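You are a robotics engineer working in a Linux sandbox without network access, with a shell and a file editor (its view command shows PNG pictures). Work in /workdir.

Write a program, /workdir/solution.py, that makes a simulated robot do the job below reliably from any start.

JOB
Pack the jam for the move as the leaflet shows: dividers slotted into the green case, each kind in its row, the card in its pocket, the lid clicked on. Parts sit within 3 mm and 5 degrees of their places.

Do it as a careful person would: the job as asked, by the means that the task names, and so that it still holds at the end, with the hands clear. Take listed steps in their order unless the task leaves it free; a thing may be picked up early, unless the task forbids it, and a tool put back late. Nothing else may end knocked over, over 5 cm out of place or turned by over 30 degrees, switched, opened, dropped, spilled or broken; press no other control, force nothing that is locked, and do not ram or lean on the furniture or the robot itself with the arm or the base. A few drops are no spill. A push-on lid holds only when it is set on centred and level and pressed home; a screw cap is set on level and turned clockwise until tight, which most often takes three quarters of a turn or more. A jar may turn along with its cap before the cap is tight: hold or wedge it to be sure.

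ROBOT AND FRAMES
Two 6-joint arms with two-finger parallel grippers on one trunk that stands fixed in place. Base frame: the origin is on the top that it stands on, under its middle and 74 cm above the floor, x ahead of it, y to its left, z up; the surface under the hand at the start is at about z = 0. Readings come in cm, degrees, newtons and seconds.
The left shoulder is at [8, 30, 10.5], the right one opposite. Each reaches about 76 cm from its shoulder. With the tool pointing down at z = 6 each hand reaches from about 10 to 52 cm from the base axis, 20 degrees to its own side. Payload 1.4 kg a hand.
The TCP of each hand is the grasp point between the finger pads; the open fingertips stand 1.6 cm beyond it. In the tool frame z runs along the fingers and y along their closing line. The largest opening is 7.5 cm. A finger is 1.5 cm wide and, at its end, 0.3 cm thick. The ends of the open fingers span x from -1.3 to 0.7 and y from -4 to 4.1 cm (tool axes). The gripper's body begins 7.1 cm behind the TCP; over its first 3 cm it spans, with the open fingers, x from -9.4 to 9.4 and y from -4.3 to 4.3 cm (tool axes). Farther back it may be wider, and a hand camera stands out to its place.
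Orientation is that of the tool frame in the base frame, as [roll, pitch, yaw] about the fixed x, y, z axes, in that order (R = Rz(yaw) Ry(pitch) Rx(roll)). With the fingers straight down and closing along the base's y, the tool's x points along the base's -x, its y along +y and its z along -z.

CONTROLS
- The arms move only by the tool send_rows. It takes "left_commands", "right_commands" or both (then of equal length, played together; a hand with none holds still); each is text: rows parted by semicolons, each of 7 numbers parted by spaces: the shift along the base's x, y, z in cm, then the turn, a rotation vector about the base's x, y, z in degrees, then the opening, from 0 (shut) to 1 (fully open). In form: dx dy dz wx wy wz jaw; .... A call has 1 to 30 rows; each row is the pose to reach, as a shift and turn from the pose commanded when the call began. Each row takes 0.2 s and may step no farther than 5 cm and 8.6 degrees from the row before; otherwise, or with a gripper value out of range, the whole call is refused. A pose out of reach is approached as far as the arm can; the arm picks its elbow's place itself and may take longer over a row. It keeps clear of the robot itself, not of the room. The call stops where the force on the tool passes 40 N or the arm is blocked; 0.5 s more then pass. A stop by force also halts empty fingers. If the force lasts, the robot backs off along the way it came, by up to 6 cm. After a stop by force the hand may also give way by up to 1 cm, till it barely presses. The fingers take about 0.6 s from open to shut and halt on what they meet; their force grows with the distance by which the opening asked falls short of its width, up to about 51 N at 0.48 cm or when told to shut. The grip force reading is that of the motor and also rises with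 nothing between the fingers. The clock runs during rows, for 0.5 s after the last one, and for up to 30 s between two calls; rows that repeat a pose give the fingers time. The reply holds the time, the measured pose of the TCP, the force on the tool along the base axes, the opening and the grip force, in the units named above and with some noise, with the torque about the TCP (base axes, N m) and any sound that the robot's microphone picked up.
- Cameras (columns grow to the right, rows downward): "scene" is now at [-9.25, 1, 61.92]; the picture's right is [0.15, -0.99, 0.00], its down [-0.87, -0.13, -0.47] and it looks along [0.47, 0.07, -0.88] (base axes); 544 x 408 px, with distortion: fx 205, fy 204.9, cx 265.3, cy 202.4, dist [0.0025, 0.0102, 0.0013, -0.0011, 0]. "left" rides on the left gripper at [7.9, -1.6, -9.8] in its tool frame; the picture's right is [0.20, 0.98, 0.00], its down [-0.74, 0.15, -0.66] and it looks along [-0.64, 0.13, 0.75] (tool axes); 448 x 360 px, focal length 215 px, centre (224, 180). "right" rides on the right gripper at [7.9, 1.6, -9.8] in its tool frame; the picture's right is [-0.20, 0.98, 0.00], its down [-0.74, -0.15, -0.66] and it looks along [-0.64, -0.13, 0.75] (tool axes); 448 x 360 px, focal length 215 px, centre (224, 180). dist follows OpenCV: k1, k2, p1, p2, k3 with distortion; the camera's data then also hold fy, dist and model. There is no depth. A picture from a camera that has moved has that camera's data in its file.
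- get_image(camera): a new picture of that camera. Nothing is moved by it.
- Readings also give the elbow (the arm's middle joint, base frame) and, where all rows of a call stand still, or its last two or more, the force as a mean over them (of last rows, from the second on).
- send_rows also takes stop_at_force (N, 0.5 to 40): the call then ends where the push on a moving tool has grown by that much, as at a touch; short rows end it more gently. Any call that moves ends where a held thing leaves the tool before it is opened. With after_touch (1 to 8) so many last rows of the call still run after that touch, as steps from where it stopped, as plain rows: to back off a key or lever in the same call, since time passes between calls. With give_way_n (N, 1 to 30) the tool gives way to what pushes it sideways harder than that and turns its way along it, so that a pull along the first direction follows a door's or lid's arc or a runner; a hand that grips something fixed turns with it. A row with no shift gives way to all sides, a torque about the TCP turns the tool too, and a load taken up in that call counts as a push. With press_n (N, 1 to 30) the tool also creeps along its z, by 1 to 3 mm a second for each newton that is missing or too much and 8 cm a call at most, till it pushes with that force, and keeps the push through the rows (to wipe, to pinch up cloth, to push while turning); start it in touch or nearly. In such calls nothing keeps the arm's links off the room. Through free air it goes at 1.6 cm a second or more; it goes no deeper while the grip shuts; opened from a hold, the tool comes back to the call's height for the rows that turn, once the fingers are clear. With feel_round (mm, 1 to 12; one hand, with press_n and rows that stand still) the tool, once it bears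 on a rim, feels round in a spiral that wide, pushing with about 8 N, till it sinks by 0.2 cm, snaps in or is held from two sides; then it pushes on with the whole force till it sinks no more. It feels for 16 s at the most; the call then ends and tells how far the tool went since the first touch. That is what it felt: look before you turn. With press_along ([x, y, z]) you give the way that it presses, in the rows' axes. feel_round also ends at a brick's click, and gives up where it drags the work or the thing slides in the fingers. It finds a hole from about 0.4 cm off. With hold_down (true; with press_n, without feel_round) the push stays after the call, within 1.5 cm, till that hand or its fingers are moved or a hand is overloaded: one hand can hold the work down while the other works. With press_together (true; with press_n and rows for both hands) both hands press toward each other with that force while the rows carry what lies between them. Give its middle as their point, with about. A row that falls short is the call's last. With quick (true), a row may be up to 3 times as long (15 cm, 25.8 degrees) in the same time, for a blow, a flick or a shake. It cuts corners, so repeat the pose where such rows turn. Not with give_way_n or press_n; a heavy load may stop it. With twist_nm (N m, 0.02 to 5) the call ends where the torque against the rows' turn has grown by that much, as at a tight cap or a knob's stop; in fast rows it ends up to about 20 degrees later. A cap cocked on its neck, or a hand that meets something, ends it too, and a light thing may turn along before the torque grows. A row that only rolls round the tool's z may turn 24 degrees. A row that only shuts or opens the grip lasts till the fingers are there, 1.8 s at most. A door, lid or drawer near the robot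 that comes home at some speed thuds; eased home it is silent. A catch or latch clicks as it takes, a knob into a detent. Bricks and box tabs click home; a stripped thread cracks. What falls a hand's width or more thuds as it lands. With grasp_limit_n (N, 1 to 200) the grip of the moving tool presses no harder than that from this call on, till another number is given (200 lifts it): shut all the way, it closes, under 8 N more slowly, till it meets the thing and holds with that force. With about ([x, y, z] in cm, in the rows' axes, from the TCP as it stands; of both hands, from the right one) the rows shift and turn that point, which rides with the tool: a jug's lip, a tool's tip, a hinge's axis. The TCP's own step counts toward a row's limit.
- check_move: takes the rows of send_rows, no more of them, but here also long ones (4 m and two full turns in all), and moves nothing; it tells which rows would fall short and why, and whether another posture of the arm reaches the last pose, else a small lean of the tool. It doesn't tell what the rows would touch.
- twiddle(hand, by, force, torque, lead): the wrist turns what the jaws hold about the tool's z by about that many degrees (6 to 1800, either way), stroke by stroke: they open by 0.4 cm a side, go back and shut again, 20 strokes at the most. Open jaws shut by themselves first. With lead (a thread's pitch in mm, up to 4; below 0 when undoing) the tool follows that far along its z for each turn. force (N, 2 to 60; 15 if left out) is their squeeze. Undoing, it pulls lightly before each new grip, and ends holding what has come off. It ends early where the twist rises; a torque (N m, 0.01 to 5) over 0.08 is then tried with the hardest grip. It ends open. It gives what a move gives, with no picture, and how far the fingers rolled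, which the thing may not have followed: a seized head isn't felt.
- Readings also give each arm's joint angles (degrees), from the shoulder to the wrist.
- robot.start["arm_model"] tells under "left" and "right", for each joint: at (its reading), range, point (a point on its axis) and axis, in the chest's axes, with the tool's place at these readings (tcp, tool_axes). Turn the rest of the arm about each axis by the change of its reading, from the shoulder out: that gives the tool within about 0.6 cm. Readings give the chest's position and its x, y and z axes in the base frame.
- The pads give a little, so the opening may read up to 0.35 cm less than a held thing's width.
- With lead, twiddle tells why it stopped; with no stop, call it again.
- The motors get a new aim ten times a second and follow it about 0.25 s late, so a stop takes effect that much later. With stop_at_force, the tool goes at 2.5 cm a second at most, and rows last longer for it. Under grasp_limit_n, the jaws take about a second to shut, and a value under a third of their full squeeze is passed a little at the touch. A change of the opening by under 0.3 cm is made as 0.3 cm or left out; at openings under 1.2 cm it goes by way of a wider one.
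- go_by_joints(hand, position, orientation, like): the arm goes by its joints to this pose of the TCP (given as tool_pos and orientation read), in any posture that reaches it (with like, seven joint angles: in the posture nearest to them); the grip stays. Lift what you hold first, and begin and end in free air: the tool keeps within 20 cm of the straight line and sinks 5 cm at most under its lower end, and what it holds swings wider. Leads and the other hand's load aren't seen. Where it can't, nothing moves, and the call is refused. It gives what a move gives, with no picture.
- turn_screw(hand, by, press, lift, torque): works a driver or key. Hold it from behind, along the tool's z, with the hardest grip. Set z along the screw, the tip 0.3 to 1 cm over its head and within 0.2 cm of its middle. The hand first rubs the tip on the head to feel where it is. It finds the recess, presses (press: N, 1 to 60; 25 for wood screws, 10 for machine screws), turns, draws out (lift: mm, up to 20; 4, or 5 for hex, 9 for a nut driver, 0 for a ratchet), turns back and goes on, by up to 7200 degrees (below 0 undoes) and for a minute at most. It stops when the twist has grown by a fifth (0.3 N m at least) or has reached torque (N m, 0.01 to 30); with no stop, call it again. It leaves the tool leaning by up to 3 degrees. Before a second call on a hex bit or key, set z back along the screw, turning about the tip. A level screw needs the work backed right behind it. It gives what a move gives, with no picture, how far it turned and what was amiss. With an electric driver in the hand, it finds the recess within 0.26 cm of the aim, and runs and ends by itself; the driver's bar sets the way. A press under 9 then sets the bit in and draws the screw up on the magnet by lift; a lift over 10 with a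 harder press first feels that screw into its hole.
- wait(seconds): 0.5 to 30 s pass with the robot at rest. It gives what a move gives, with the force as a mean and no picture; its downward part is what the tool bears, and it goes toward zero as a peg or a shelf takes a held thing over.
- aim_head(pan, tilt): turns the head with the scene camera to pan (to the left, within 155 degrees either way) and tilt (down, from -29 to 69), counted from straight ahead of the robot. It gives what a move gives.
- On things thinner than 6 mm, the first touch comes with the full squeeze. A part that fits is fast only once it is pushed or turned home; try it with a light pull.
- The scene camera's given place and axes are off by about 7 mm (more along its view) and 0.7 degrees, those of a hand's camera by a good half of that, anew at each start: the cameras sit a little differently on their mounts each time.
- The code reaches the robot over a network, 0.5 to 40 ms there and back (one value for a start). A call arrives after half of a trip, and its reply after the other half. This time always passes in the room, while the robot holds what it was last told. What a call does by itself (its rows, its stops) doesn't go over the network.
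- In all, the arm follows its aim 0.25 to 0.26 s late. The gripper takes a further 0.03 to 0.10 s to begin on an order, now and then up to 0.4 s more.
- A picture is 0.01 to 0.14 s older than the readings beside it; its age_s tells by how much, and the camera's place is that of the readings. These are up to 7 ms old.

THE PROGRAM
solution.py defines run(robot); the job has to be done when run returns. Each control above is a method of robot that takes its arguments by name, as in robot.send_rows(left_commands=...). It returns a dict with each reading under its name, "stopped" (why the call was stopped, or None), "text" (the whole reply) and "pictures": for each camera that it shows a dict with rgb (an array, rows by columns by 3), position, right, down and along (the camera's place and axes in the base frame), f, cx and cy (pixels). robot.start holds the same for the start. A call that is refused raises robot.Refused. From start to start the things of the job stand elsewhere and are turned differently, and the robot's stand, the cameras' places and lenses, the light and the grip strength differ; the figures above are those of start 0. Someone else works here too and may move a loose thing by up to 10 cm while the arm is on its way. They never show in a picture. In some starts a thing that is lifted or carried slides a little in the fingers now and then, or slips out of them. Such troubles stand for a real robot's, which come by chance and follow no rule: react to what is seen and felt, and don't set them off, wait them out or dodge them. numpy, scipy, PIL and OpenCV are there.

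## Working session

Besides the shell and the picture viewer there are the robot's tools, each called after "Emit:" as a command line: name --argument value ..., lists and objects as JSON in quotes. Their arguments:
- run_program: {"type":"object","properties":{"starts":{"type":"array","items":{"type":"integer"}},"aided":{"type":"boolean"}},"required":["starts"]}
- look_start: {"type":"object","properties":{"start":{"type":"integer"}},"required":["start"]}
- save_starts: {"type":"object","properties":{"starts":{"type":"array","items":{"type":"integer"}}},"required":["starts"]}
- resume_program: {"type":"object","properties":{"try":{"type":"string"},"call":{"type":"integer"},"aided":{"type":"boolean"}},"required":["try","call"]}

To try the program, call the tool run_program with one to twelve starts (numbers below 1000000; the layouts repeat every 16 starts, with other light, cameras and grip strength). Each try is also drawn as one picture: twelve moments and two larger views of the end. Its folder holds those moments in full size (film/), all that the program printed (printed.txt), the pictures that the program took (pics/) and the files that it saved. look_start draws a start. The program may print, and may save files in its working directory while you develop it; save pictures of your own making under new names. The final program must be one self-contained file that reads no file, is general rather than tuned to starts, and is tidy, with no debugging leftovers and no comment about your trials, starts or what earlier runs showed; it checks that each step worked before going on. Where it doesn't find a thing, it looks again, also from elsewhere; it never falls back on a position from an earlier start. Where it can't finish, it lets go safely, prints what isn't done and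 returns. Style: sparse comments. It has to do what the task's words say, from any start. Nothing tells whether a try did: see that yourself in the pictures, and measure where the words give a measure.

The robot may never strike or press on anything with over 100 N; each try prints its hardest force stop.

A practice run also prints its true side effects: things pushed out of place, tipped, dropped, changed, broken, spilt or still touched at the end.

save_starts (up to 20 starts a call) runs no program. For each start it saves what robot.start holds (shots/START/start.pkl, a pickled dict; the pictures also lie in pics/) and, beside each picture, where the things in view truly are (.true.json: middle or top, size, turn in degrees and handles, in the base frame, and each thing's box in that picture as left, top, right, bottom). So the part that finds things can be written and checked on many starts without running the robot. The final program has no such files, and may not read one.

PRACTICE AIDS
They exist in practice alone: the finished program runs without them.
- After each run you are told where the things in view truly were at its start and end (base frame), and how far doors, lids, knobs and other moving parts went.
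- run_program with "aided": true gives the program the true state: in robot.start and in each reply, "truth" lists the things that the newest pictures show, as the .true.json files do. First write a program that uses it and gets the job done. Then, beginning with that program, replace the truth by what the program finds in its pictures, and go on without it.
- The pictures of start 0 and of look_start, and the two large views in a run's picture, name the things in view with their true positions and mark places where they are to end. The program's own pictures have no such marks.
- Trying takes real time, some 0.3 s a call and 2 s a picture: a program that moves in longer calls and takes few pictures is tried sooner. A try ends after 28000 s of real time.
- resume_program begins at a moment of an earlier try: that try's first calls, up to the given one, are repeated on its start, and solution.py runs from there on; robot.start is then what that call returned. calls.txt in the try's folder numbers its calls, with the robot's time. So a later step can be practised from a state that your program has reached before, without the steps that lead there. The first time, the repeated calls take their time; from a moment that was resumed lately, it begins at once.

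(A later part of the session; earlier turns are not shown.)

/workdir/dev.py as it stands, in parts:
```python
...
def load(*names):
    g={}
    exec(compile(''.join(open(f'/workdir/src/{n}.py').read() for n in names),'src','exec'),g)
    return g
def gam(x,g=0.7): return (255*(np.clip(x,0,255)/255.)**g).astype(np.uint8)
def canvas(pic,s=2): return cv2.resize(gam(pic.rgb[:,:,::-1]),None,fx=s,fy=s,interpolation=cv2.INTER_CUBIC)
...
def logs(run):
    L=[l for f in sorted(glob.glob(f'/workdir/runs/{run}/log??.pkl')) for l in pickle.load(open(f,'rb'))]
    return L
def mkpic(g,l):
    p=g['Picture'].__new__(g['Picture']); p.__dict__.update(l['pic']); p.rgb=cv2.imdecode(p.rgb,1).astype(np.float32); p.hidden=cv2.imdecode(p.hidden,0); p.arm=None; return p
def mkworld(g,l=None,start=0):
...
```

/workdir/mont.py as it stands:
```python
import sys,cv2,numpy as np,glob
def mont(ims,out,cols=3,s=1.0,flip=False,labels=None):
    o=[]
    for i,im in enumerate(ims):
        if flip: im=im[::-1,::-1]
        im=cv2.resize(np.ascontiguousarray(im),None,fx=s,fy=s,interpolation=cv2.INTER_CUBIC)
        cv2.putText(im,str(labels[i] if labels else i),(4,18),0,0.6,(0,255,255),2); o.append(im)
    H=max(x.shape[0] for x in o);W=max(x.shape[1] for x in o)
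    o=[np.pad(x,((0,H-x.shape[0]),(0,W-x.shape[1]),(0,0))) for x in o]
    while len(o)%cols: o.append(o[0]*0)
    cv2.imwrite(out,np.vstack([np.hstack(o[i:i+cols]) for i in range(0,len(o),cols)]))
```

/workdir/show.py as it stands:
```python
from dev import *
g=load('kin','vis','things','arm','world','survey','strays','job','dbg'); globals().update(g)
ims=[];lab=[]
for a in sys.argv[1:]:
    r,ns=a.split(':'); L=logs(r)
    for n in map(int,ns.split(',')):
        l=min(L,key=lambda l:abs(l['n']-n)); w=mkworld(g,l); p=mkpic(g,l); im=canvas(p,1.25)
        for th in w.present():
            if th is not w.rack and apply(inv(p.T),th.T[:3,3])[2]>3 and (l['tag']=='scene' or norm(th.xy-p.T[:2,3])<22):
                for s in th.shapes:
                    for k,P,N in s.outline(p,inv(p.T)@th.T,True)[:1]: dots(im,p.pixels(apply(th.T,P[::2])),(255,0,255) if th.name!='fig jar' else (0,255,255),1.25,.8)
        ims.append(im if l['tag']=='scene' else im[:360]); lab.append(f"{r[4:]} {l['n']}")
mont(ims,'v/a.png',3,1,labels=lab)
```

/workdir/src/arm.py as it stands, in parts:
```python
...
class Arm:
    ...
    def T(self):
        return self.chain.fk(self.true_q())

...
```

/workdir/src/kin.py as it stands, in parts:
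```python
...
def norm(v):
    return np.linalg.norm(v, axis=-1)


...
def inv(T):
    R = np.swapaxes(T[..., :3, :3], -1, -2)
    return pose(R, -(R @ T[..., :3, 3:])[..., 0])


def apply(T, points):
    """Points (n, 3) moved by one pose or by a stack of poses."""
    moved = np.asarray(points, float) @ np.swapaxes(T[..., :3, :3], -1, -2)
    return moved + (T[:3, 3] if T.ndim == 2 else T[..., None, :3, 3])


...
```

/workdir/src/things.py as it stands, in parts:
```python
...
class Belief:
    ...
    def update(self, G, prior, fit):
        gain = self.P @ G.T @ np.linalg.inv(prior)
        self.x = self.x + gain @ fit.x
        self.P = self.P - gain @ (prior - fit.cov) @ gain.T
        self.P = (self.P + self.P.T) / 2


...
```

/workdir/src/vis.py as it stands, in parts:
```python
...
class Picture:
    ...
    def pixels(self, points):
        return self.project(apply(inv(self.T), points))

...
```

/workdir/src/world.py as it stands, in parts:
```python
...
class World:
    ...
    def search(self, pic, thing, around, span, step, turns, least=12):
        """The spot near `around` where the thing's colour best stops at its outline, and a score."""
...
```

```bash
cd /workdir; for s in 16 19 24 22; do echo == $s; grep -E "^EXP|TROUBLE" runs/028_start$s/debug.txt | sed -E 's/ +/ /g; s/\[ /[/g; s/EXP //; s/ card / /; s/ F .*//'| cut -c1-110; done
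```

```text
== 16
mode0 above [0.1 -10.3 4.3] 0 pad [-1.98 -10.23 6.71]
down [0.1 -10.2 3.8] 0 pad [-2.05 -10.23 6.26]
open [0.1 -10.2 3.8] 0 pad [-2.08 -10.28 6.29]
risen [0.1 -10.2 3.8] 0 pad [-2.08 -10.27 10.22]
mode1 above [0. -10.2 4.2] 1 pad [1.8 -10.3 6.74]
down [0. -10.3 3.8] 1 pad [1.84 -10.33 6.34]
open [0. -10.3 3.8] 0 pad [1.84 -10.35 6.28]
risen [0. -10.2 3.8] 0 pad [1.85 -10.38 10.1 ]
mode2 above [0. -10.2 4.3] 0 pad [1.97 -10.32 6.5 ]
down [-0.1 -10.2 3.9] 0 pad [1.96 -10.31 6.11]
open [-0.1 -10.2 3.8] 0 pad [1.87 -10.3 6.05]
risen [-0.1 -10.2 3.8] 0 pad [1.83 -10.3 9.88]
== 19
TROUBLE 207 the does not go in
mode0 above [-0.03 -10.4 4.6 ] 1 pad [2.04 -10.33 7.14]
down [-0.03 -10.4 4. ] 1 pad [2.01 -10.29 6.52]
open [-0.03 -10.3 3.8 ] 1 pad [1.99 -10.33 6.33]
risen [-0.03 -10.3 3.8 ] 0 pad [2.08 -10.31 10.13]
mode1 above [-0.03 -10.3 4.3 ] 0 pad [-1.93 -10.26 7.36]
down [-0.03 -10.3 3.8 ] 0 pad [-1.95 -10.23 6.92]
open [0.07 -10.4 3.8 ] 1 pad [-1.96 -10.24 6.91]
risen [0.07 -10.3 3.8 ] 1 pad [-2.13 -10.27 9.8 ]
mode2 above [-0.03 -10.3 4.1 ] 0 pad [1.81 -10.31 6.59]
down [-0.03 -10.3 3.8 ] 0 pad [1.77 -10.34 6.29]
open [-0.03 -10.3 3.8 ] 0 pad [1.74 -10.3 6.1 ]
risen [-0.03 -10.3 3.8 ] 1 pad [1.71 -10.29 10.04]
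mode0 above [-0.03 -10.3 4.2 ] 0 pad [2.05 -10.31 6.54]
down [-0.03 -10.3 3.8 ] 0 pad [2.03 -10.29 6.08]
open [-0.03 -10.3 3.8 ] 0 pad [1.96 -10.25 5.88]
risen [-0.03 -10.3 3.8 ] 0 pad [2. -10.24 9.98]
mode1 above [0.07 -10.3 4.3 ] 1 pad [-1.89 -10.28 6.86]
down [-0.03 -10.3 3.8 ] 0 pad [-1.95 -10.26 6.31]
open [0.07 -10.3 3.8 ] 0 pad [-1.86 -10.45 6.36]
risen [0.07 -10.3 3.8 ] 0 pad [-1.88 -10.51 10.06]
mode2 above [-0.03 -10.3 4.1 ] 1 pad [2.02 -10.3 6.73]
down [0.07 -10.3 4. ] 0 pad [2.06 -10.26 6.63]
open [0.07 -10.3 3.8 ] 0 pad [2.2 -10.17 6.62]
risen [0.07 -10.3 3.8 ] 0 pad [2.12 -10.17 10.13]
mode0 above [-0.13 -10.3 4.5 ] 2 pad [1.77 -10.32 6.93]
down [-0.13 -10.3 4. ] 2 pad [1.74 -10.3 6.35]
open [0.07 -10.3 3.8 ] 0 pad [1.69 -10.32 6.33]
risen [0.07 -10.3 3.8 ] 0 pad [1.72 -10.29 10.14]
mode1 above [-0.03 -10.3 4.4 ] 0 pad [2.02 -10.24 6.77]
down [-0.03 -10.3 3.8 ] 0 pad [2.02 -10.26 6.17]
open [-0.03 -10.3 3.8 ] 0 pad [1.9 -10.27 6.06]
risen [-0.03 -10.3 3.8 ] 0 pad [1.89 -10.22 10.07]
mode2 above [-0.13 -10.2 4.7 ] 2 pad [1.84 -10.23 7.23]
down [-0.13 -10.3 4.3 ] 2 pad [1.84 -10.3 6.76]
open [-0.03 -10.2 3.8 ] 1 pad [1.67 -10.14 6.72]
risen [-0.03 -10.2 3.8 ] 1 pad [1.56 -10.28 10.24]
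== 24
mode0 above [0.17 -10.2 4.2 ] 1 pad [-1.89 -10.27 6.73]
down [0.17 -10.2 3.8 ] 1 pad [-1.86 -10.29 6.39]
open [0.07 -10.4 3.8 ] 2 pad [-1.88 -10.33 6.27]
risen [0.07 -10.4 3.8 ] 2 pad [-1.75 -10.28 9.86]
mode1 above [-0.03 -10.2 4.1 ] 0 pad [-2.27 -10.31 6.76]
down [-0.03 -10.2 3.8 ] 0 pad [-2.24 -10.32 6.5 ]
open [-0.03 -10.2 3.8 ] 0 pad [-2.31 -10.29 6.48]
risen [-0.03 -10.2 3.8 ] 0 pad [-2.37 -10.27 10.01]
mode2 above [-0.03 -10.2 3.9 ] 0 pad [-1.9 -10.31 6.33]
down [-0.03 -10.2 3.8 ] 0 pad [-1.95 -10.26 6.25]
open [-0.03 -10.2 3.8 ] 0 pad [-1.91 -10.29 6.13]
risen [-0.03 -10.2 3.8 ] 0 pad [-1.85 -10.29 9.87]
mode0 above [0.07 -10.2 4.3 ] 0 pad [-1.89 -10.22 6.7 ]
down [0.07 -10.2 3.8 ] 0 pad [-1.92 -10.25 6.22]
open [0.07 -10.2 3.8 ] 0 pad [-1.93 -10.3 6.19]
risen [0.07 -10.2 3.8 ] 0 pad [-1.75 -10.31 9.92]
mode1 above [-0.03 -10.2 4.2 ] 0 pad [-2.02 -10.31 6.62]
down [0.07 -10.2 3.8 ] 0 pad [-1.99 -10.24 6.23]
open [0.07 -10.2 3.8 ] 0 pad [-1.89 -10.33 5.95]
risen [0.07 -10.2 3.8 ] 0 pad [-1.8 -10.37 9.99]
mode2 above [0.07 -10.2 4.3 ] 0 pad [-1.98 -10.32 6.73]
down [-0.03 -10.2 4.1 ] 0 pad [-2.04 -10.29 6.46]
open [0.07 -10.2 3.8 ] 0 pad [-2.05 -10.34 6.41]
risen [0.07 -10.2 3.8 ] 0 pad [-2.03 -10.25 9.93]
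mode0 above [-0.03 -10.3 4.4 ] 0 pad [-2.05 -10.17 7.05]
down [-0.03 -10.4 3.8 ] 0 pad [-2.13 -10.35 6.42]
open [-0.03 -10.2 3.8 ] 3 pad [-2.17 -10.4 6.4 ]
risen [-0.03 -10.2 3.8 ] 3 pad [-2.08 -10.38 9.94]
mode1 above [0.07 -10.4 4.3 ] 1 pad [-1.87 -10.35 6.72]
down [0.07 -10.4 3.8 ] 1 pad [-1.89 -10.34 6.3 ]
open [0.17 -10.4 3.8 ] 0 pad [-1.85 -10.37 6.15]
risen [0.17 -10.4 3.8 ] 0 pad [-1.88 -10.5 10.05]
mode2 above [0.07 -10.4 4.2 ] 0 pad [-1.94 -10.32 6.59]
down [-0.03 -10.3 4.1 ] 1 pad [-2.05 -10.24 6.38]
open [-0.03 -10.3 3.8 ] 0 pad [-2.02 -10.23 6.36]
risen [-0.03 -10.3 3.8 ] 0 pad [-1.92 -10.19 9.93]
== 22
mode0 above [0.07 -10.3 4. ] 1 pad [1.88 -10.29 6.63]
down [0.07 -10.3 3.8 ] 1 pad [1.97 -10.25 6.43]
open [0.07 -10.4 3.8 ] 3 pad [2.01 -10.23 6.4 ]
risen [0.07 -10.4 3.8 ] 3 pad [1.92 -10.3 10.1 ]
mode1 above [0.07 -10.3 3.9 ] 1 pad [1.88 -10.3 6.5 ]
down [0.07 -10.3 3.8 ] 1 pad [1.92 -10.32 6.35]
open [0.07 -10.3 3.8 ] 0 pad [1.75 -10.5 5.86]
risen [0.07 -10.3 3.8 ] 0 pad [1.62 -10.56 10.06]
mode2 above [0.07 -10.3 4.1 ] 1 pad [1.95 -10.24 6.7 ]
down [0.07 -10.3 3.8 ] 1 pad [1.93 -10.27 6.36]
open [0.07 -10.3 3.8 ] 0 pad [1.9 -10.32 6.33]
risen [0.07 -10.3 3.8 ] 0 pad [1.98 -10.37 9.95]
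mode0 above [-0.03 -10.3 4.4 ] 0 pad [1.89 -10.32 6.96]
down [0.07 -10.3 3.8 ] 0 pad [2. -10.3 6.36]
open [0.07 -10.4 3.8 ] 1 pad [1.96 -10.39 6.27]
risen [0.07 -10.4 3.8 ] 1 pad [1.99 -10.42 10.06]
mode1 above [0.07 -10.3 3.9 ] 1 pad [1.94 -10.27 6.41]
down [0.07 -10.3 3.8 ] 1 pad [1.99 -10.3 6.3 ]
open [0.17 -10.3 3.8 ] 1 pad [1.88 -10.32 6.03]
risen [0.17 -10.4 3.8 ] 1 pad [1.91 -10.33 10.09]
mode2 above [0.07 -10.3 4.2 ] 1 pad [1.95 -10.27 6.66]
down [-0.03 -10.3 3.8 ] 0 pad [1.98 -10.29 6.26]
open [0.07 -10.5 3.8 ] 3 pad [1.84 -10.29 6.18]
risen [0.07 -10.5 3.8 ] 3 pad [1.99 -10.3 10.1 ]
mode0 above [-0.03 -10.2 4.1 ] 1 pad [1.99 -10.22 6.59]
down [0.07 -10.2 3.9 ] 1 pad [2.07 -10.26 6.28]
open [0.17 -10.2 3.8 ] 0 pad [2.05 -10.34 6.12]
risen [0.17 -10.2 3.8 ] 1 pad [1.99 -10.28 10.08]
mode1 above [-0.13 -10.2 4.2 ] 3 pad [1.52 -10.31 6.71]
down [-0.13 -10.2 4. ] 3 pad [1.58 -10.29 6.42]
open [0.07 -10.2 3.8 ] 0 pad [1.54 -10.27 6.41]
risen [0.07 -10.2 3.8 ] 0 pad [1.48 -10.38 10.04]
mode2 above [-0.03 -10.3 4.2 ] 0 pad [2.04 -10.32 6.63]
down [0.07 -10.3 3.9 ] 1 pad [2.15 -10.31 6.35]
open [0.17 -10.3 3.8 ] 1 pad [2.1 -10.34 6.23]
risen [0.17 -10.3 3.8 ] 1 pad [2.1 -10.52 9.91]
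```

```bash
cd /workdir; grep -E "refit card|GRASP|PUT" runs/028_start16/debug.txt | tail -52 | sed -E 's/ +/ /g; s/\[ /[/g; s/refit card \[[^]]*\]//'| cut -c1-130
```

```text
 95  0.70/21 z 0.85 | true [0.1 -10.3 4.2] err [0.18 0.11 -0.05] yaw -0.4 tilt 0.0/0.1
 103  0.73/43 z 0.40 | true [0.1 -10.2 3.8] err [0.1 0.07 0. ] yaw 0.0 tilt 0.0/0.0
 GRASP 115 0.22
 118  0.85/52 z 7.88 | true [0.1 -10.4 11.3] err [0.06 0. 0.02] yaw -0.6 tilt 0.0/0.4
 PUT 118 width 0.22
 120  0.98/59 z 7.85 | true [-0.1 -10.4 11.3] err [-0.04 -0.03 0.05] yaw -0.1 tilt 1.0/0.8
 123  1.00/60 z 3.73 | true [-0.1 -10.5 7.2] err [-0.03 -0.04 0.07] yaw 0.1 tilt 0.0/0.1
 127  0.98/59 z 3.74 | true [0. -10.3 7.2] err [-0.01 0.06 0.06] yaw -0.2 tilt 0.0/0.1
 130  0.90/55 z 3.90 | true [0. -10.2 7.3] err [-0.07 0.07 0. ] yaw -0.1 tilt 1.0/0.5
 133  0.97/59 z 3.75 | true [0. -10.4 7.2] err [-0.05 -0.02 0.05] yaw 0.1 tilt 1.0/0.2
 136  0.92/56 z 3.56 | true [0. -10.5 7. ] err [-0.05 0.08 0.04] yaw -0.1 tilt 1.0/0.3
 139  0.90/55 z 3.75 | true [0. -10.5 7.2] err [-0.01 0.06 0.05] yaw 0.0 tilt 1.0/0.1
 142  0.91/30 z 0.70 | true [0.1 -10.3 4.2] err [0.02 0.05 0.1 ] yaw -0.7 tilt 1.0/0.1
 152  0.88/52 z 0.40 | true [0. -10.2 3.8] err [0. 0.07 0. ] yaw 0.0 tilt 0.0/0.0
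 GRASP 161 0.22
 164  0.82/50 z 8.00 | true [-0.1 -10.3 11.5] err [-0. -0. 0.1] yaw -0.3 tilt 0.0/0.5
 PUT 164 width 0.22
 166  0.87/53 z 8.06 | true [0. -10.4 11.6] err [-0.03 -0.05 0.14] yaw -0.1 tilt 1.0/0.3
 169  0.92/56 z 3.82 | true [0.1 -10.5 7.4] err [-0.06 0.02 0.18] yaw -0.4 tilt 1.0/0.3
 171  0.92/56 z 3.74 | true [0. -10.4 7.3] err [-0.01 0.01 0.16] yaw -1.0 tilt 0.0/0.2
 174  0.82/27 z 0.62 | true [-0.1 -10.3 4.2] err [-0.09 0.1 0.18] yaw -0.3 tilt 0.0/0.2
 184  0.90/53 z 0.40 | true [-0.1 -10.2 3.8] err [-0.1 0.07 0. ] yaw 0.0 tilt 0.0/0.0
 GRASP 193 0.22
 196  0.82/50 z 7.98 | true [-0.1 -10.2 11.5] err [0.02 -0.01 0.12] yaw -0.7 tilt 0.0/0.6
 PUT 196 width 0.22
 198  0.82/50 z 7.88 | true [0.1 -10.5 11.4] err [0.04 -0.06 0.12] yaw -0.0 tilt 1.0/0.9
 201  0.92/56 z 3.72 | true [0.1 -10.4 7.3] err [-0. -0.03 0.18] yaw -0.1 tilt 0.0/0.3
 206  0.89/54 z 3.72 | true [0. -10.3 7.2] err [0.01 0.05 0.08] yaw -0.1 tilt 0.0/0.1
 209  0.87/53 z 3.78 | true [-0.1 -10.1 7.3] err [-0.03 0.13 0.12] yaw -0.1 tilt 1.0/0.3
 212  0.90/55 z 3.67 | true [0. -10.3 7.2] err [0.02 0.06 0.13] yaw -0.1 tilt 0.0/0.1
 215  0.87/53 z 3.75 | true [-0.1 -10.5 7.3] err [-0.02 0.04 0.15] yaw -0.2 tilt 1.0/0.2
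 220  0.73/45 z 3.73 | true [0.1 -10.6 7.1] err [0.09 0.02 -0.03] yaw -0.0 tilt 3.0/0.1
 224  0.74/46 z 3.72 | true [0.1 -10.3 7.1] err [0.09 0.02 -0.02] yaw -0.5 tilt 3.0/0.2
 226  0.82/51 z 3.71 | true [0.1 -10.3 7.1] err [0.1 -0.03 -0.01] yaw -0.9 tilt 3.0/0.2
 229  0.85/53 z 3.62 | true [0.3 -10.5 7. ] err [0.08 0.09 -0.02] yaw 0.0 tilt 3.0/0.2
 232  0.84/52 z 3.69 | true [0.2 -10.4 7.1] err [0.05 0. 0.01] yaw 0.2 tilt 3.0/0.1
 235  0.77/48 z 3.76 | true [-0.2 -10.3 7.2] err [0.05 0.09 0.04] yaw 0.2 tilt 3.0/0.1
 238  0.97/58 z 3.73 | true [-0.1 -10.4 7. ] err [0.04 0.04 -0.13] yaw -0.1 tilt 0.0/0.1
 241  0.88/53 z 3.84 | true [0.1 -10.2 7.1] err [0.08 0.07 -0.14] yaw 0.0 tilt 0.0/0.2
 246  0.97/58 z 3.69 | true [0.2 -10.1 6.9] err [0.06 0.08 -0.19] yaw 0.1 tilt 0.0/0.1
 249  0.85/51 z 3.72 | true [-0.2 -10.2 6.9] err [-0.03 0.06 -0.22] yaw 0.0 tilt 0.0/0.2
 251  0.92/55 z 3.65 | true [-0.1 -10.1 6.9] err [0.05 0.12 -0.15] yaw 0.1 tilt 1.0/0.1
 254  0.85/51 z 3.91 | true [0.3 -10.5 7.1] err [0.05 0.08 -0.21] yaw 0.1 tilt 0.0/0.6
 257  0.84/51 z 3.66 | true [0.3 -10.4 7.1] err [0.04 0.03 0.04] yaw 0.1 tilt 0.0/0.2
 263  0.82/50 z 3.82 | true [-0.4 -10.2 7.2] err [0.04 0.16 -0.02] yaw 0.3 tilt 0.0/0.3
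 268  0.85/52 z 3.71 | true [-0.2 -10.3 7.1] err [0.09 0.14 -0.01] yaw -0.0 tilt 0.0/0.1
 271  0.84/51 z 3.82 | true [0. -10.1 7.2] err [0.07 0.04 -0.02] yaw 0.3 tilt 0.0/0.2
 275  0.84/51 z 3.73 | true [0. -10.1 7.1] err [0.01 0.05 -0.03] yaw 0.2 tilt 0.0/0.2
 282  0.84/51 z 3.91 | true [0. -10.5 7.3] err [0.04 0.14 -0.01] yaw 0.2 tilt 0.0/0.1
 287  0.83/50 z 3.72 | true [0.2 -10.5 7.1] err [0.09 0.1 -0.02] yaw -0.0 tilt 0.0/0.0
 290  0.82/50 z 3.70 | true [-0.1 -10.4 7.1] err [0.09 0.17 -0. ] yaw 0.4 tilt 0.0/0.1
 292  0.84/51 z 3.72 | true [-0.1 -10.5 7.1] err [0.1 0.11 -0.02] yaw 0.2 tilt 0.0/0.1
```

```bash
cd /workdir; cat > t41.py <<'E'
from dev import *
g=load('kin','vis','things','arm','world','survey','strays','job','dbg'); globals().update(g); sys.stdout=sys.__stdout__
ims=[];lab=[]
for a in sys.argv[1:]:
    r,ns=a.split(':'); L=logs(r)
    for n in map(int,ns.split(',')):
        l=min(L,key=lambda l:abs(l['n']-n)); w=mkworld(g,l); p=mkpic(g,l)
        uv=p.pixels(apply(w.case.T,[0,-10.3,3]));s=4
        im=canvas(p,s); im=gam(im,0.8)
        u,v=(uv*s).astype(int); im=cv2.copyMakeBorder(im,400,400,400,400,cv2.BORDER_CONSTANT)[v+400-240:v+400+240,u+400-300:u+400+300]
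        ims.append(im); lab.append(f"{r[4:]} {l['n']}")
mont(ims,'v/a.png',3,1,labels=lab)
E
python - <<'E'
from dev import *
g=load('kin','vis','things','arm','world','survey','strays','job','dbg'); globals().update(g); sys.stdout=sys.__stdout__
for r in ['028_start16','028_start22','028_start24']:
  L=logs(r)
  for l in L[:26]:
    if l['tag']!='scene':
        w=mkworld(g,l); T=inv(w.case.T)@l['pic']['T']; print(r,l['n'],T[:3,3], norm(T[:3,3]-[0,-10.3,3]).round(1))
E
```

```text
028_start16 23 [-3.01 -7.2  23.79] 21.2
028_start16 25 [ 3.61 -4.19 22.06] 20.3
028_start16 27 [ 5.68 -1.02 21.84] 21.8
028_start16 29 [-1.83 -4.9  21.7 ] 19.6
028_start16 31 [-5.07 -9.86 23.4 ] 21.0
028_start16 33 [-5.47 -0.99 22.09] 21.9
028_start16 35 [-4.92  3.01 21.8 ] 23.6
028_start16 40 [ 9.47 -7.   20.08] 19.8
028_start16 42 [ 8.79  0.78 19.77] 21.9
028_start16 44 [ 5.09  4.94 22.49] 25.3
028_start16 46 [ 5.46 -4.72 18.88] 17.7
028_start16 48 [14.34 -8.99 21.96] 23.8
028_start16 50 [ 1.48 -7.88 20.78] 18.0
028_start16 52 [-3.64 -5.11 23.11] 21.1
028_start16 63 [24.91 -3.39 19.34] 30.6
028_start16 65 [25.09 -3.79 17.85] 29.9
028_start16 67 [25.03 -3.8  15.39] 28.7
028_start16 70 [25.13 -3.82 22.55] 32.5
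028_start16 73 [ 10.25 -12.34  21.53] 21.3
028_start16 76 [  9.22 -12.25  18.2 ] 17.9
028_start22 23 [-5.28  5.43 23.41] 26.3
028_start22 25 [-5.19 -1.5  21.7 ] 21.3
028_start22 27 [-3.37 -4.55 21.4 ] 19.6
028_start22 29 [-3.48  3.5  21.29] 23.2
028_start22 31 [-5.97  7.83 23.63] 28.1
028_start22 33 [ 1.44  5.24 21.77] 24.4
028_start22 35 [ 4.82  2.91 21.42] 23.2
028_start22 40 [-4.96 -7.86 23.66] 21.4
028_start22 42 [ 2.38 -5.58 22.75] 20.4
028_start22 44 [ 5.5  -2.75 22.38] 21.5
028_start22 46 [-3.46 -4.65 21.92] 20.0
028_start22 48 [ -6.2  -10.78  23.38] 21.3
028_start22 50 [-6.07  0.59 22.76] 23.4
028_start22 52 [-4.25  4.43 22.42] 24.7
028_start22 63 [  0.92 -23.72  22.73] 23.9
028_start22 65 [  0.74 -24.24  21.09] 22.9
028_start22 67 [  0.76 -24.09  18.82] 21.0
028_start22 70 [  0.67 -24.06  25.99] 26.8
028_start22 72 [-5.29 -9.08 26.04] 23.7
028_start22 75 [-5.45 -9.1  21.36] 19.2
028_start24 23 [-7.06 -7.63 20.24] 18.8
028_start24 25 [ 0.98 -6.32 20.81] 18.3
028_start24 27 [ 4.2  -3.42 21.46] 20.1
028_start24 29 [-3.5  -4.61 19.32] 17.6
028_start24 31 [-11.83 -10.74  21.05] 21.6
028_start24 33 [-7.08 -0.24 20.29] 21.2
028_start24 35 [-4.93  3.51 21.15] 23.3
028_start24 40 [ 3.67 -7.61 23.29] 20.8
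028_start24 42 [ 5.56 -1.03 21.8 ] 21.7
028_start24 44 [ 5.1   3.   21.55] 23.4
028_start24 46 [ 1.6  -5.04 21.51] 19.3
028_start24 48 [  5.78 -10.56  22.46] 20.3
028_start24 50 [-3.63 -4.33 21.8 ] 20.1
028_start24 52 [-5.82 -0.89 21.46] 21.5
028_start24 62 [ 24.34 -10.12  21.32] 30.5
028_start24 64 [23.99 -9.77 19.53] 29.1
028_start24 66 [24.11 -9.81 17.12] 27.9
028_start24 69 [24.1  -9.76 24.33] 32.2
028_start24 72 [  5.71 -12.26  24.34] 22.2
028_start24 75 [  5.93 -12.15  19.93] 18.0
```

```bash
cd /workdir; python t41.py 028_start16:31,50,76,84,95,201
```

```text
(no output)
```

View /workdir/v/a.png

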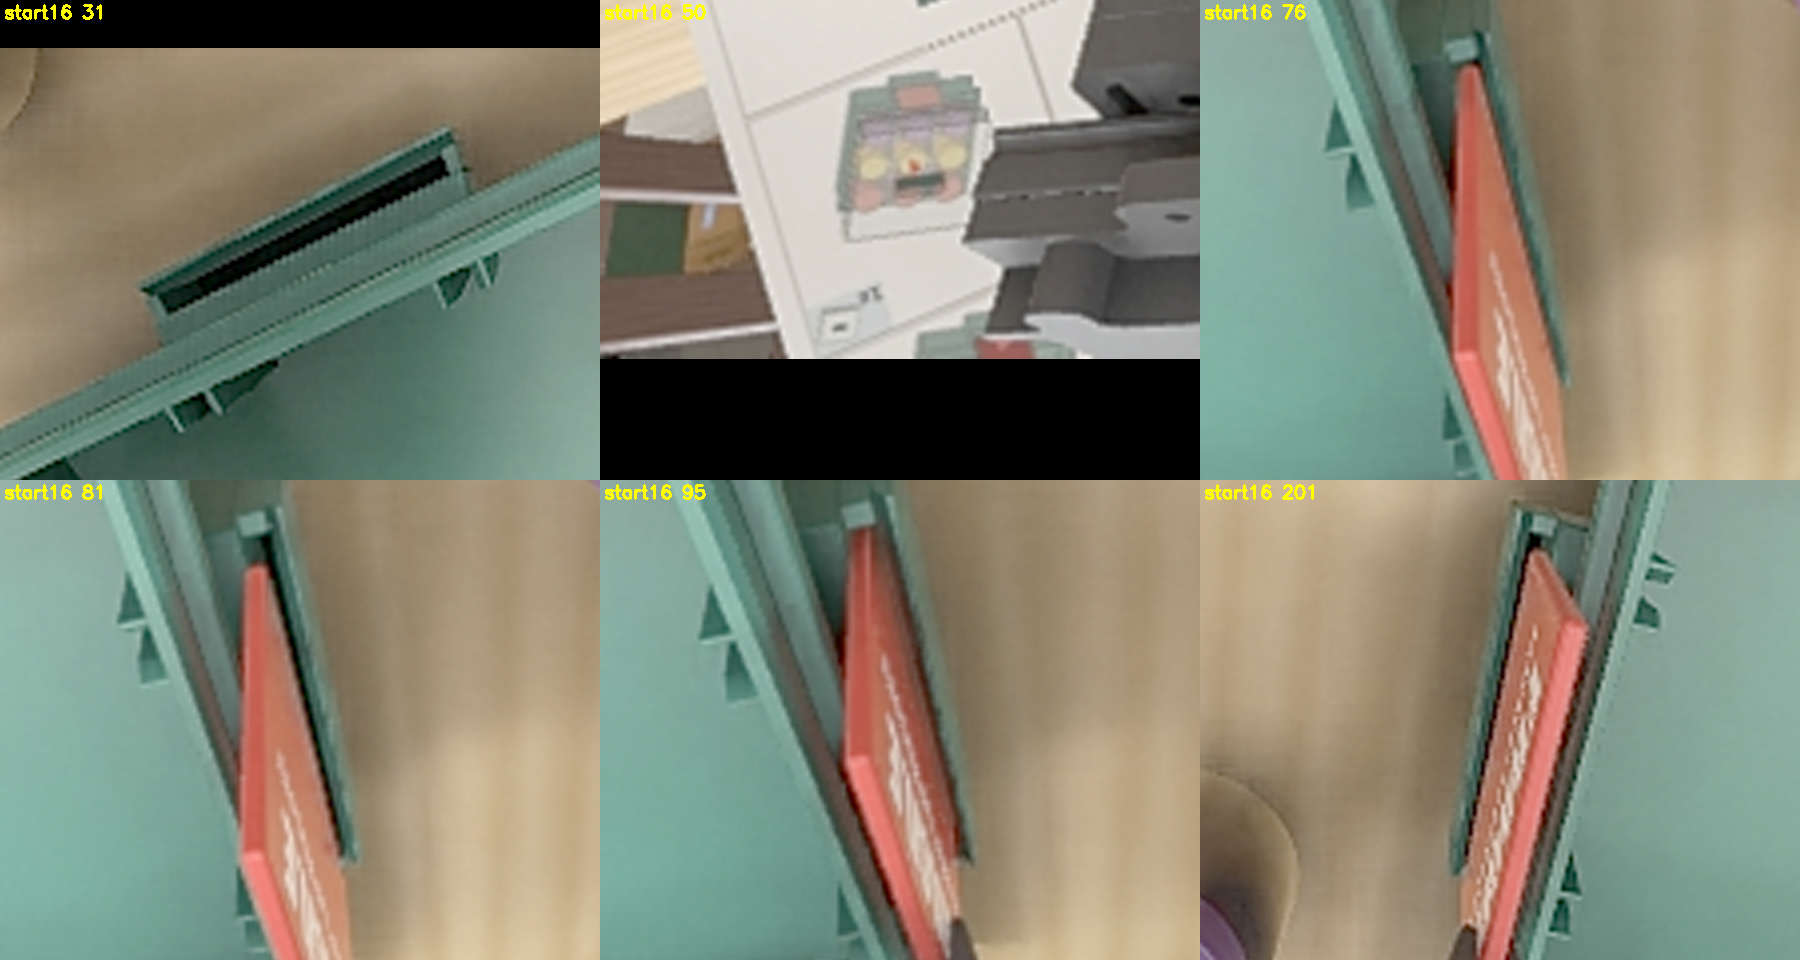

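```bash
cd /workdir; cat > att.py <<'E'
import sys,re,glob
for r in sys.argv[1:]:
    out=[];cur=None
    for l in open(r+'/debug.txt'):
        if l.startswith(' PUT'): cur=[int(l.split()[1]),0,'']
        elif cur and ' refit ' in l:
            z=float(re.search(r' z (\S+)',l).group(1)); cur[2]=l.split()[2][0]+('j' if ' jar' in l else '')
            if 3<z<6.6: cur[1]+=1
        elif cur and (l.startswith((' DONE','TROUBLE',' CKPT'))):
            if cur[2]: out.append('%s%d%s'%(cur[2],cur[1]//2,'!' if l[0]=='T' else ''))
            cur=None
    print(r[5:],' '.join(out))
E
python att.py runs/027_* runs/028_* runs/026_* runs/019_*
```

```text
027_start16 w1 w1 b1 b1 c1 cj1 cj1 cj1 pj1 pj1 pj1 fj1 fj1 fj1 l2
027_start18 w1 w1 b1 b1 c2 cj1 cj1 cj1 pj1 pj1 pj1 fj1 fj1 fj1 l2
027_start19 w1 w1 b1 b1 c1 cj1 cj1 cj1 pj1 pj1 pj1 fj1 fj1 fj1 l2
027_start21 w1 w1 b1 b1 c1 cj1 cj1 cj1 pj1 pj1 pj1 fj1 fj1 fj1 l2
027_start22 w1 w1 b1 b1 c2 cj1 cj1 cj1 pj1 pj1 pj1 pj1 fj1 fj1 fj1 l2
027_start23 w1 w1 b1 b1 c1 cj1 cj1 cj1 pj1 pj1 pj1 fj1 fj1 fj1 l2
027_start24 w1 w1 b1 b1 c1 cj1 cj1 cj1 pj1 pj1 pj1 fj1 fj1 fj1 l2
027_start25 w1 w1 b1 b1 c6 cj1 cj1 cj1 cj1 pj1 pj1 pj1 fj1 fj1 fj1 l2
028_start16 c2 c3 c1
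028_start19 c13! c9 c1 c1 c5 c1 c2 c9 c5 c9
028_start22 c1 c1 c1 c1 c1 c3 c1 c1 c1
028_start24 c1 c3 c1 c1 c1 c1 c1 c2 c1
026_start12 w1 w1 b1 b1 c1 cj1 cj1 cj1 pj1 pj1 pj1 fj1 fj1 fj1 l2
026_start13 w1 w1 b1 b1 c2 cj1 cj1 cj1 pj1 pj1 pj1 fj1 fj1 fj1 l2
026_start14 w1 w1 b1 b1 c2
026_start15 w1 w1 b1 b1 c1 cj1 cj1 cj1 pj1 pj1 pj1 fj1 fj1 fj1
026_start17 w1 w1 b1 b1 c1 cj1 cj1 cj1 pj1 pj1 pj1 fj1 fj1 fj1 l2
026_start20 w1 w1 b1 b1 c6 cj1 cj1
019_start10 w1 w1 b1 b1 c1 cj1 cj1 cj1 pj1 pj1 pj1 fj1 fj1 fj1 l2
019_start11 w1 w1 b1 b1 c1 cj1 cj1 cj1 pj1 pj1
019_start12 w1 w1 b1 b1 c1 cj1 cj1 cj1 pj1 pj1 pj1 fj1 fj1 fj1! fj1 l2
019_start13 w1 w1 b1 b1 c1 cj1 cj1 cj1 pj1 pj1 pj1 fj1 fj1 fj1 l2
019_start14 w1 w1 b1 b1 c4 cj1 cj1 cj1 pj1 pj1 pj1 fj1 fj1 fj1 l2
019_start15 w1 w1 b1 b1 c1 cj1 cj1 cj1 pj1 pj1 pj1 fj1 fj1 fj1 l2
019_start7 w1 w1 b1 b1 c1 cj1 cj1 cj1
019_start8 w1 w1 b1 b1 c1 cj1 cj1 cj1 pj1 pj1 pj1 fj1 fj1 fj1 l2
```

```bash
cd /workdir; grep -n "TROUBLE 506" -B14 -A3 runs/027_start21/debug.txt | cut -c1-170; grep -n "TROUBLE 519" -B12 -A14 runs/027_start19/debug.txt | cut -c1-170; python show.py 027_start21:502,504,506 027_start19:516,519,522; cat src/kin.py | head -75
```

```text
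429-  settle 0.04 lift 0.98 [0.13 0.07 0.03]
430-  499 see case [ 0.   -0.    0.    0.03 -0.1   0.01] [ 0.01  0.01 -0.03] 0.85/161
431-  499 refit fig jar [ 0.04 -0.04 -0.    0.01  0.01  0.  ] 0.96/72 z 0.40 | true [-6.  -5.8  3.8] err [-0.1  0.1  0. ] yaw 0.0 tilt 0.0/0.0
432- MISFIT held fig jar [ 0.04 -0.04 -0.    0.01  0.01  0.  ] 0.96  | true [-6.  -5.8  3.8] err [-0.16  0.15 -0.02] yaw 0.0 tilt 0.0/0.1
433-  501 see case [-0.   -0.01  0.01 -0.05 -0.05 -0.03] [0.   0.01 0.03] 0.83/150
434-  501 refit fig jar [ 0.04 -0.1   0.    0.01  0.01  0.  ] 0.91/89 z 0.40 | true [-6.  -5.8  3.8] err [-0.1  0.1  0. ] yaw 0.0 tilt 0.0/0.0
435- MISFIT fig jar [ 0.04 -0.1   0.    0.01  0.01  0.  ] 0.91  | true [-6.  -5.8  3.8] err [-0.1  0.1  0. ] yaw 0.0 tilt 0.0/0.0
436-  503 see case [-0.    0.02  0.    0.   -0.01 -0.03] [ 0.01 -0.02  0.06] 0.90/212
437-  503 refit fig jar [ 0.05 -0.08  0.    0.01  0.01  0.  ] 0.94/98 z 0.40 | true [-6.  -5.8  3.8] err [-0.1  0.1  0. ] yaw 0.0 tilt 0.0/0.0
438- DONE fig jar [ 0.05 -0.08  0.    0.01  0.01  0.  ] 0.94  | true [-6.  -5.8  3.8] err [-0.1  0.1  0. ] yaw 0.0 tilt 0.0/0.0
439- CKPT 503
440-PLAN 1.7 right fig jar (np.int64(3), np.int64(7)) t=661/771
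441-  506 see fig jar [ 0.05 -0.02  0.02  0.02 -0.21 -0.02] [-0.08  0.04 -0.  ] 0.11/12
442-  506 see fig jar [ 0.01  0.01  0.02  0.06 -0.08  0.  ] [-2.12 -1.43  0.  ] 0.30/33
443:TROUBLE 506 the fig jar is not where it was
444- CKPT 506
445- SURVEY [ 50.  -8. -13. -60.] [-78.  47.]  2.2/-2 2.6/-1 2.1/-2 1.9/ 2.2/ 2.4/ 1.8/ 2.3/ 2.1/ 1.8/ -- 2.2/
446-  518 see case [ 0.03  0.03  0.02  0.11 -0.2   0.01] [-0.01 -0.01  0.  ] 0.91/30
444-  settle 0.08 lift 1.28 [ 0.09 -0.22  0.25]
445-  514 see case [ 0.01  0.02  0.01  0.16 -0.12  0.02] [-0.01 -0.01 -0.01] 0.87/154
446-  514 refit fig jar [-0.02  0.02  0.   -0.01  0.01  0.  ] 0.82/59 z 0.40 | true [ 5.89 -5.9   3.8 ] err [-0.01  0.    0.  ] yaw 0.0 tilt 0.0/0.0
447- MISFIT held fig jar [-0.02  0.02  0.   -0.01  0.01  0.  ] 0.82  | true [ 5.89 -5.9   3.8 ] err [ 0.04 -0.    0.01] yaw 0.0 tilt 0.0/0.1
448-  516 see case [-0.    0.    0.01  0.12 -0.11 -0.02] [ 0.01  0.01 -0.01] 0.88/152
449-  516 refit fig jar [-0.03 -0.   -0.    0.    0.    0.  ] 0.90/85 z 0.40 | true [ 5.89 -5.9   3.8 ] err [-0.01  0.    0.  ] yaw 0.0 tilt 0.0/0.0
450- MISFIT fig jar [-0.03 -0.   -0.    0.    0.    0.  ] 0.90  | true [ 5.89 -5.9   3.8 ] err [-0.01  0.    0.  ] yaw 0.0 tilt 0.0/0.0
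451-  518 see case [ 0.01  0.01  0.02 -0.03 -0.08  0.04] [ 0.   -0.01 -0.05] 0.90/192
452-  518 refit fig jar [-0.02  0.02 -0.    0.01 -0.   -0.  ] 0.91/95 z 0.40 | true [ 5.89 -5.9   3.8 ] err [-0.01  0.    0.  ] yaw 0.0 tilt 0.0/0.0
453- DONE fig jar [-0.02  0.02 -0.    0.01 -0.   -0.  ] 0.91  | true [ 5.89 -5.9   3.8 ] err [-0.01  0.    0.  ] yaw 0.0 tilt 0.0/0.0
454- CKPT 518
455-PLAN 2.0 left fig jar (np.int64(16), np.int64(8)) t=638/790
456:TROUBLE 519 the left arm has no free way
457- CKPT 519
458- SURVEY [  9. -37. -41. -11.] [-71.5  53.5]  1.5/2 1.3/1 1.5/1 1.2/ 1.6/ 1.4/ 1.7/ 1.5/ 1.4/ 1.2/ 1.5/ 1.7/
459- CKPT 528
460-PLAN 2.0 left fig jar (np.int64(16), np.int64(8)) t=652/805
461-  532 see fig jar [-0.02  0.09 -0.09  0.6   0.08 -0.  ] [1.2  0.53 0.  ] 0.91/105
462-  534 see fig jar [-0.    0.02 -0.02  0.31 -0.03  0.01] [0.02 0.05 0.  ] 0.91/106
463-  settle 0.14 lift -0.02 [0. 0. 0.]
464-  536 see fig jar [ 0.01  0.04 -0.04  0.39 -0.1   0.03] [-0.02  0.04  0.  ] 0.89/108
465-  settle 0.11 lift -0.12 [0. 0. 0.]
466- GRASP 537 4.42
467-  539 refit fig jar [ 0.07  0.01  0.19 -0.03 -0.19 -0.  ] 0.94/75 z 7.89 | true [11.48 29.3  11.4 ] err [0.2  0.13 0.11] yaw 0.0 tilt 1.0/0.3
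468- PUT 539 width 4.42
469-  542 see case [ 0.    0.02 -0.01  0.2  -0.06 -0.06] [ 0.01 -0.    0.05] 0.93/136
470-  542 refit fig jar [-0.02  0.01  0.02 -0.   -0.03  0.  ] 0.90/71 z 8.27 | true [ 0.19 -5.7  11.7 ] err [0.09 0.09 0.03] yaw 0.0 tilt 0.0/0.4
"""Packs jam jars into a case: dividers, card, jars by rows, lid. Lengths in cm, angles in degrees."""
import contextlib
import copy
import itertools

import numpy as np
import cv2
from scipy.spatial.transform import Rotation

# ---------------------------------------------------------------- poses

UP = np.array([0.0, 0.0, 1.0])
DOWN = np.diag([-1.0, 1.0, -1.0])


def norm(v):
    return np.linalg.norm(v, axis=-1)


def ramp(x, lo, hi):
    return np.clip((x - lo) / (hi - lo), 0, 1)


def wrap(angle, period=360):
    return (angle + period / 2) % period - period / 2


def least(cost):
    return np.unravel_index(cost.argmin(), cost.shape)


def spin(axis, angle):
    """Rotation matrices about a coordinate axis."""
    a = np.radians(angle)
    R = np.zeros(np.shape(a) + (3, 3))
    i, j = (axis + 1) % 3, (axis + 2) % 3
    R[..., axis, axis] = 1
    R[..., i, i] = R[..., j, j] = np.cos(a)
    R[..., j, i] = np.sin(a)
    R[..., i, j] = -np.sin(a)
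    return R


def pose(R=np.eye(3), p=(0, 0, 0)):
    T = np.zeros(np.broadcast_shapes(np.shape(R)[:-2], np.shape(p)[:-1]) + (4, 4))
    T[..., :3, :3], T[..., :3, 3], T[..., 3, 3] = R, p, 1
    return T


def shift(x=0.0, y=0.0, z=0.0):
    return pose(p=np.stack(np.broadcast_arrays(x, y, z), -1))


def flat(x, y, yaw=0.0, z=0.0):
    return shift(x, y, z) @ pose(spin(2, yaw))


def inv(T):
    R = np.swapaxes(T[..., :3, :3], -1, -2)
    return pose(R, -(R @ T[..., :3, 3:])[..., 0])


def apply(T, points):
    """Points (n, 3) moved by one pose or by a stack of poses."""
    moved = np.asarray(points, float) @ np.swapaxes(T[..., :3, :3], -1, -2)
    return moved + (T[:3, 3] if T.ndim == 2 else T[..., None, :3, 3])


def twist(x):
    """Pose from a shift and a rotation vector."""
    return pose(cv2.Rodrigues(np.radians(x[3:6]))[0], x[:3])


def gap(A, B):
    """Shift and rotation vector, in base axes, that lead from pose A to pose B."""
```

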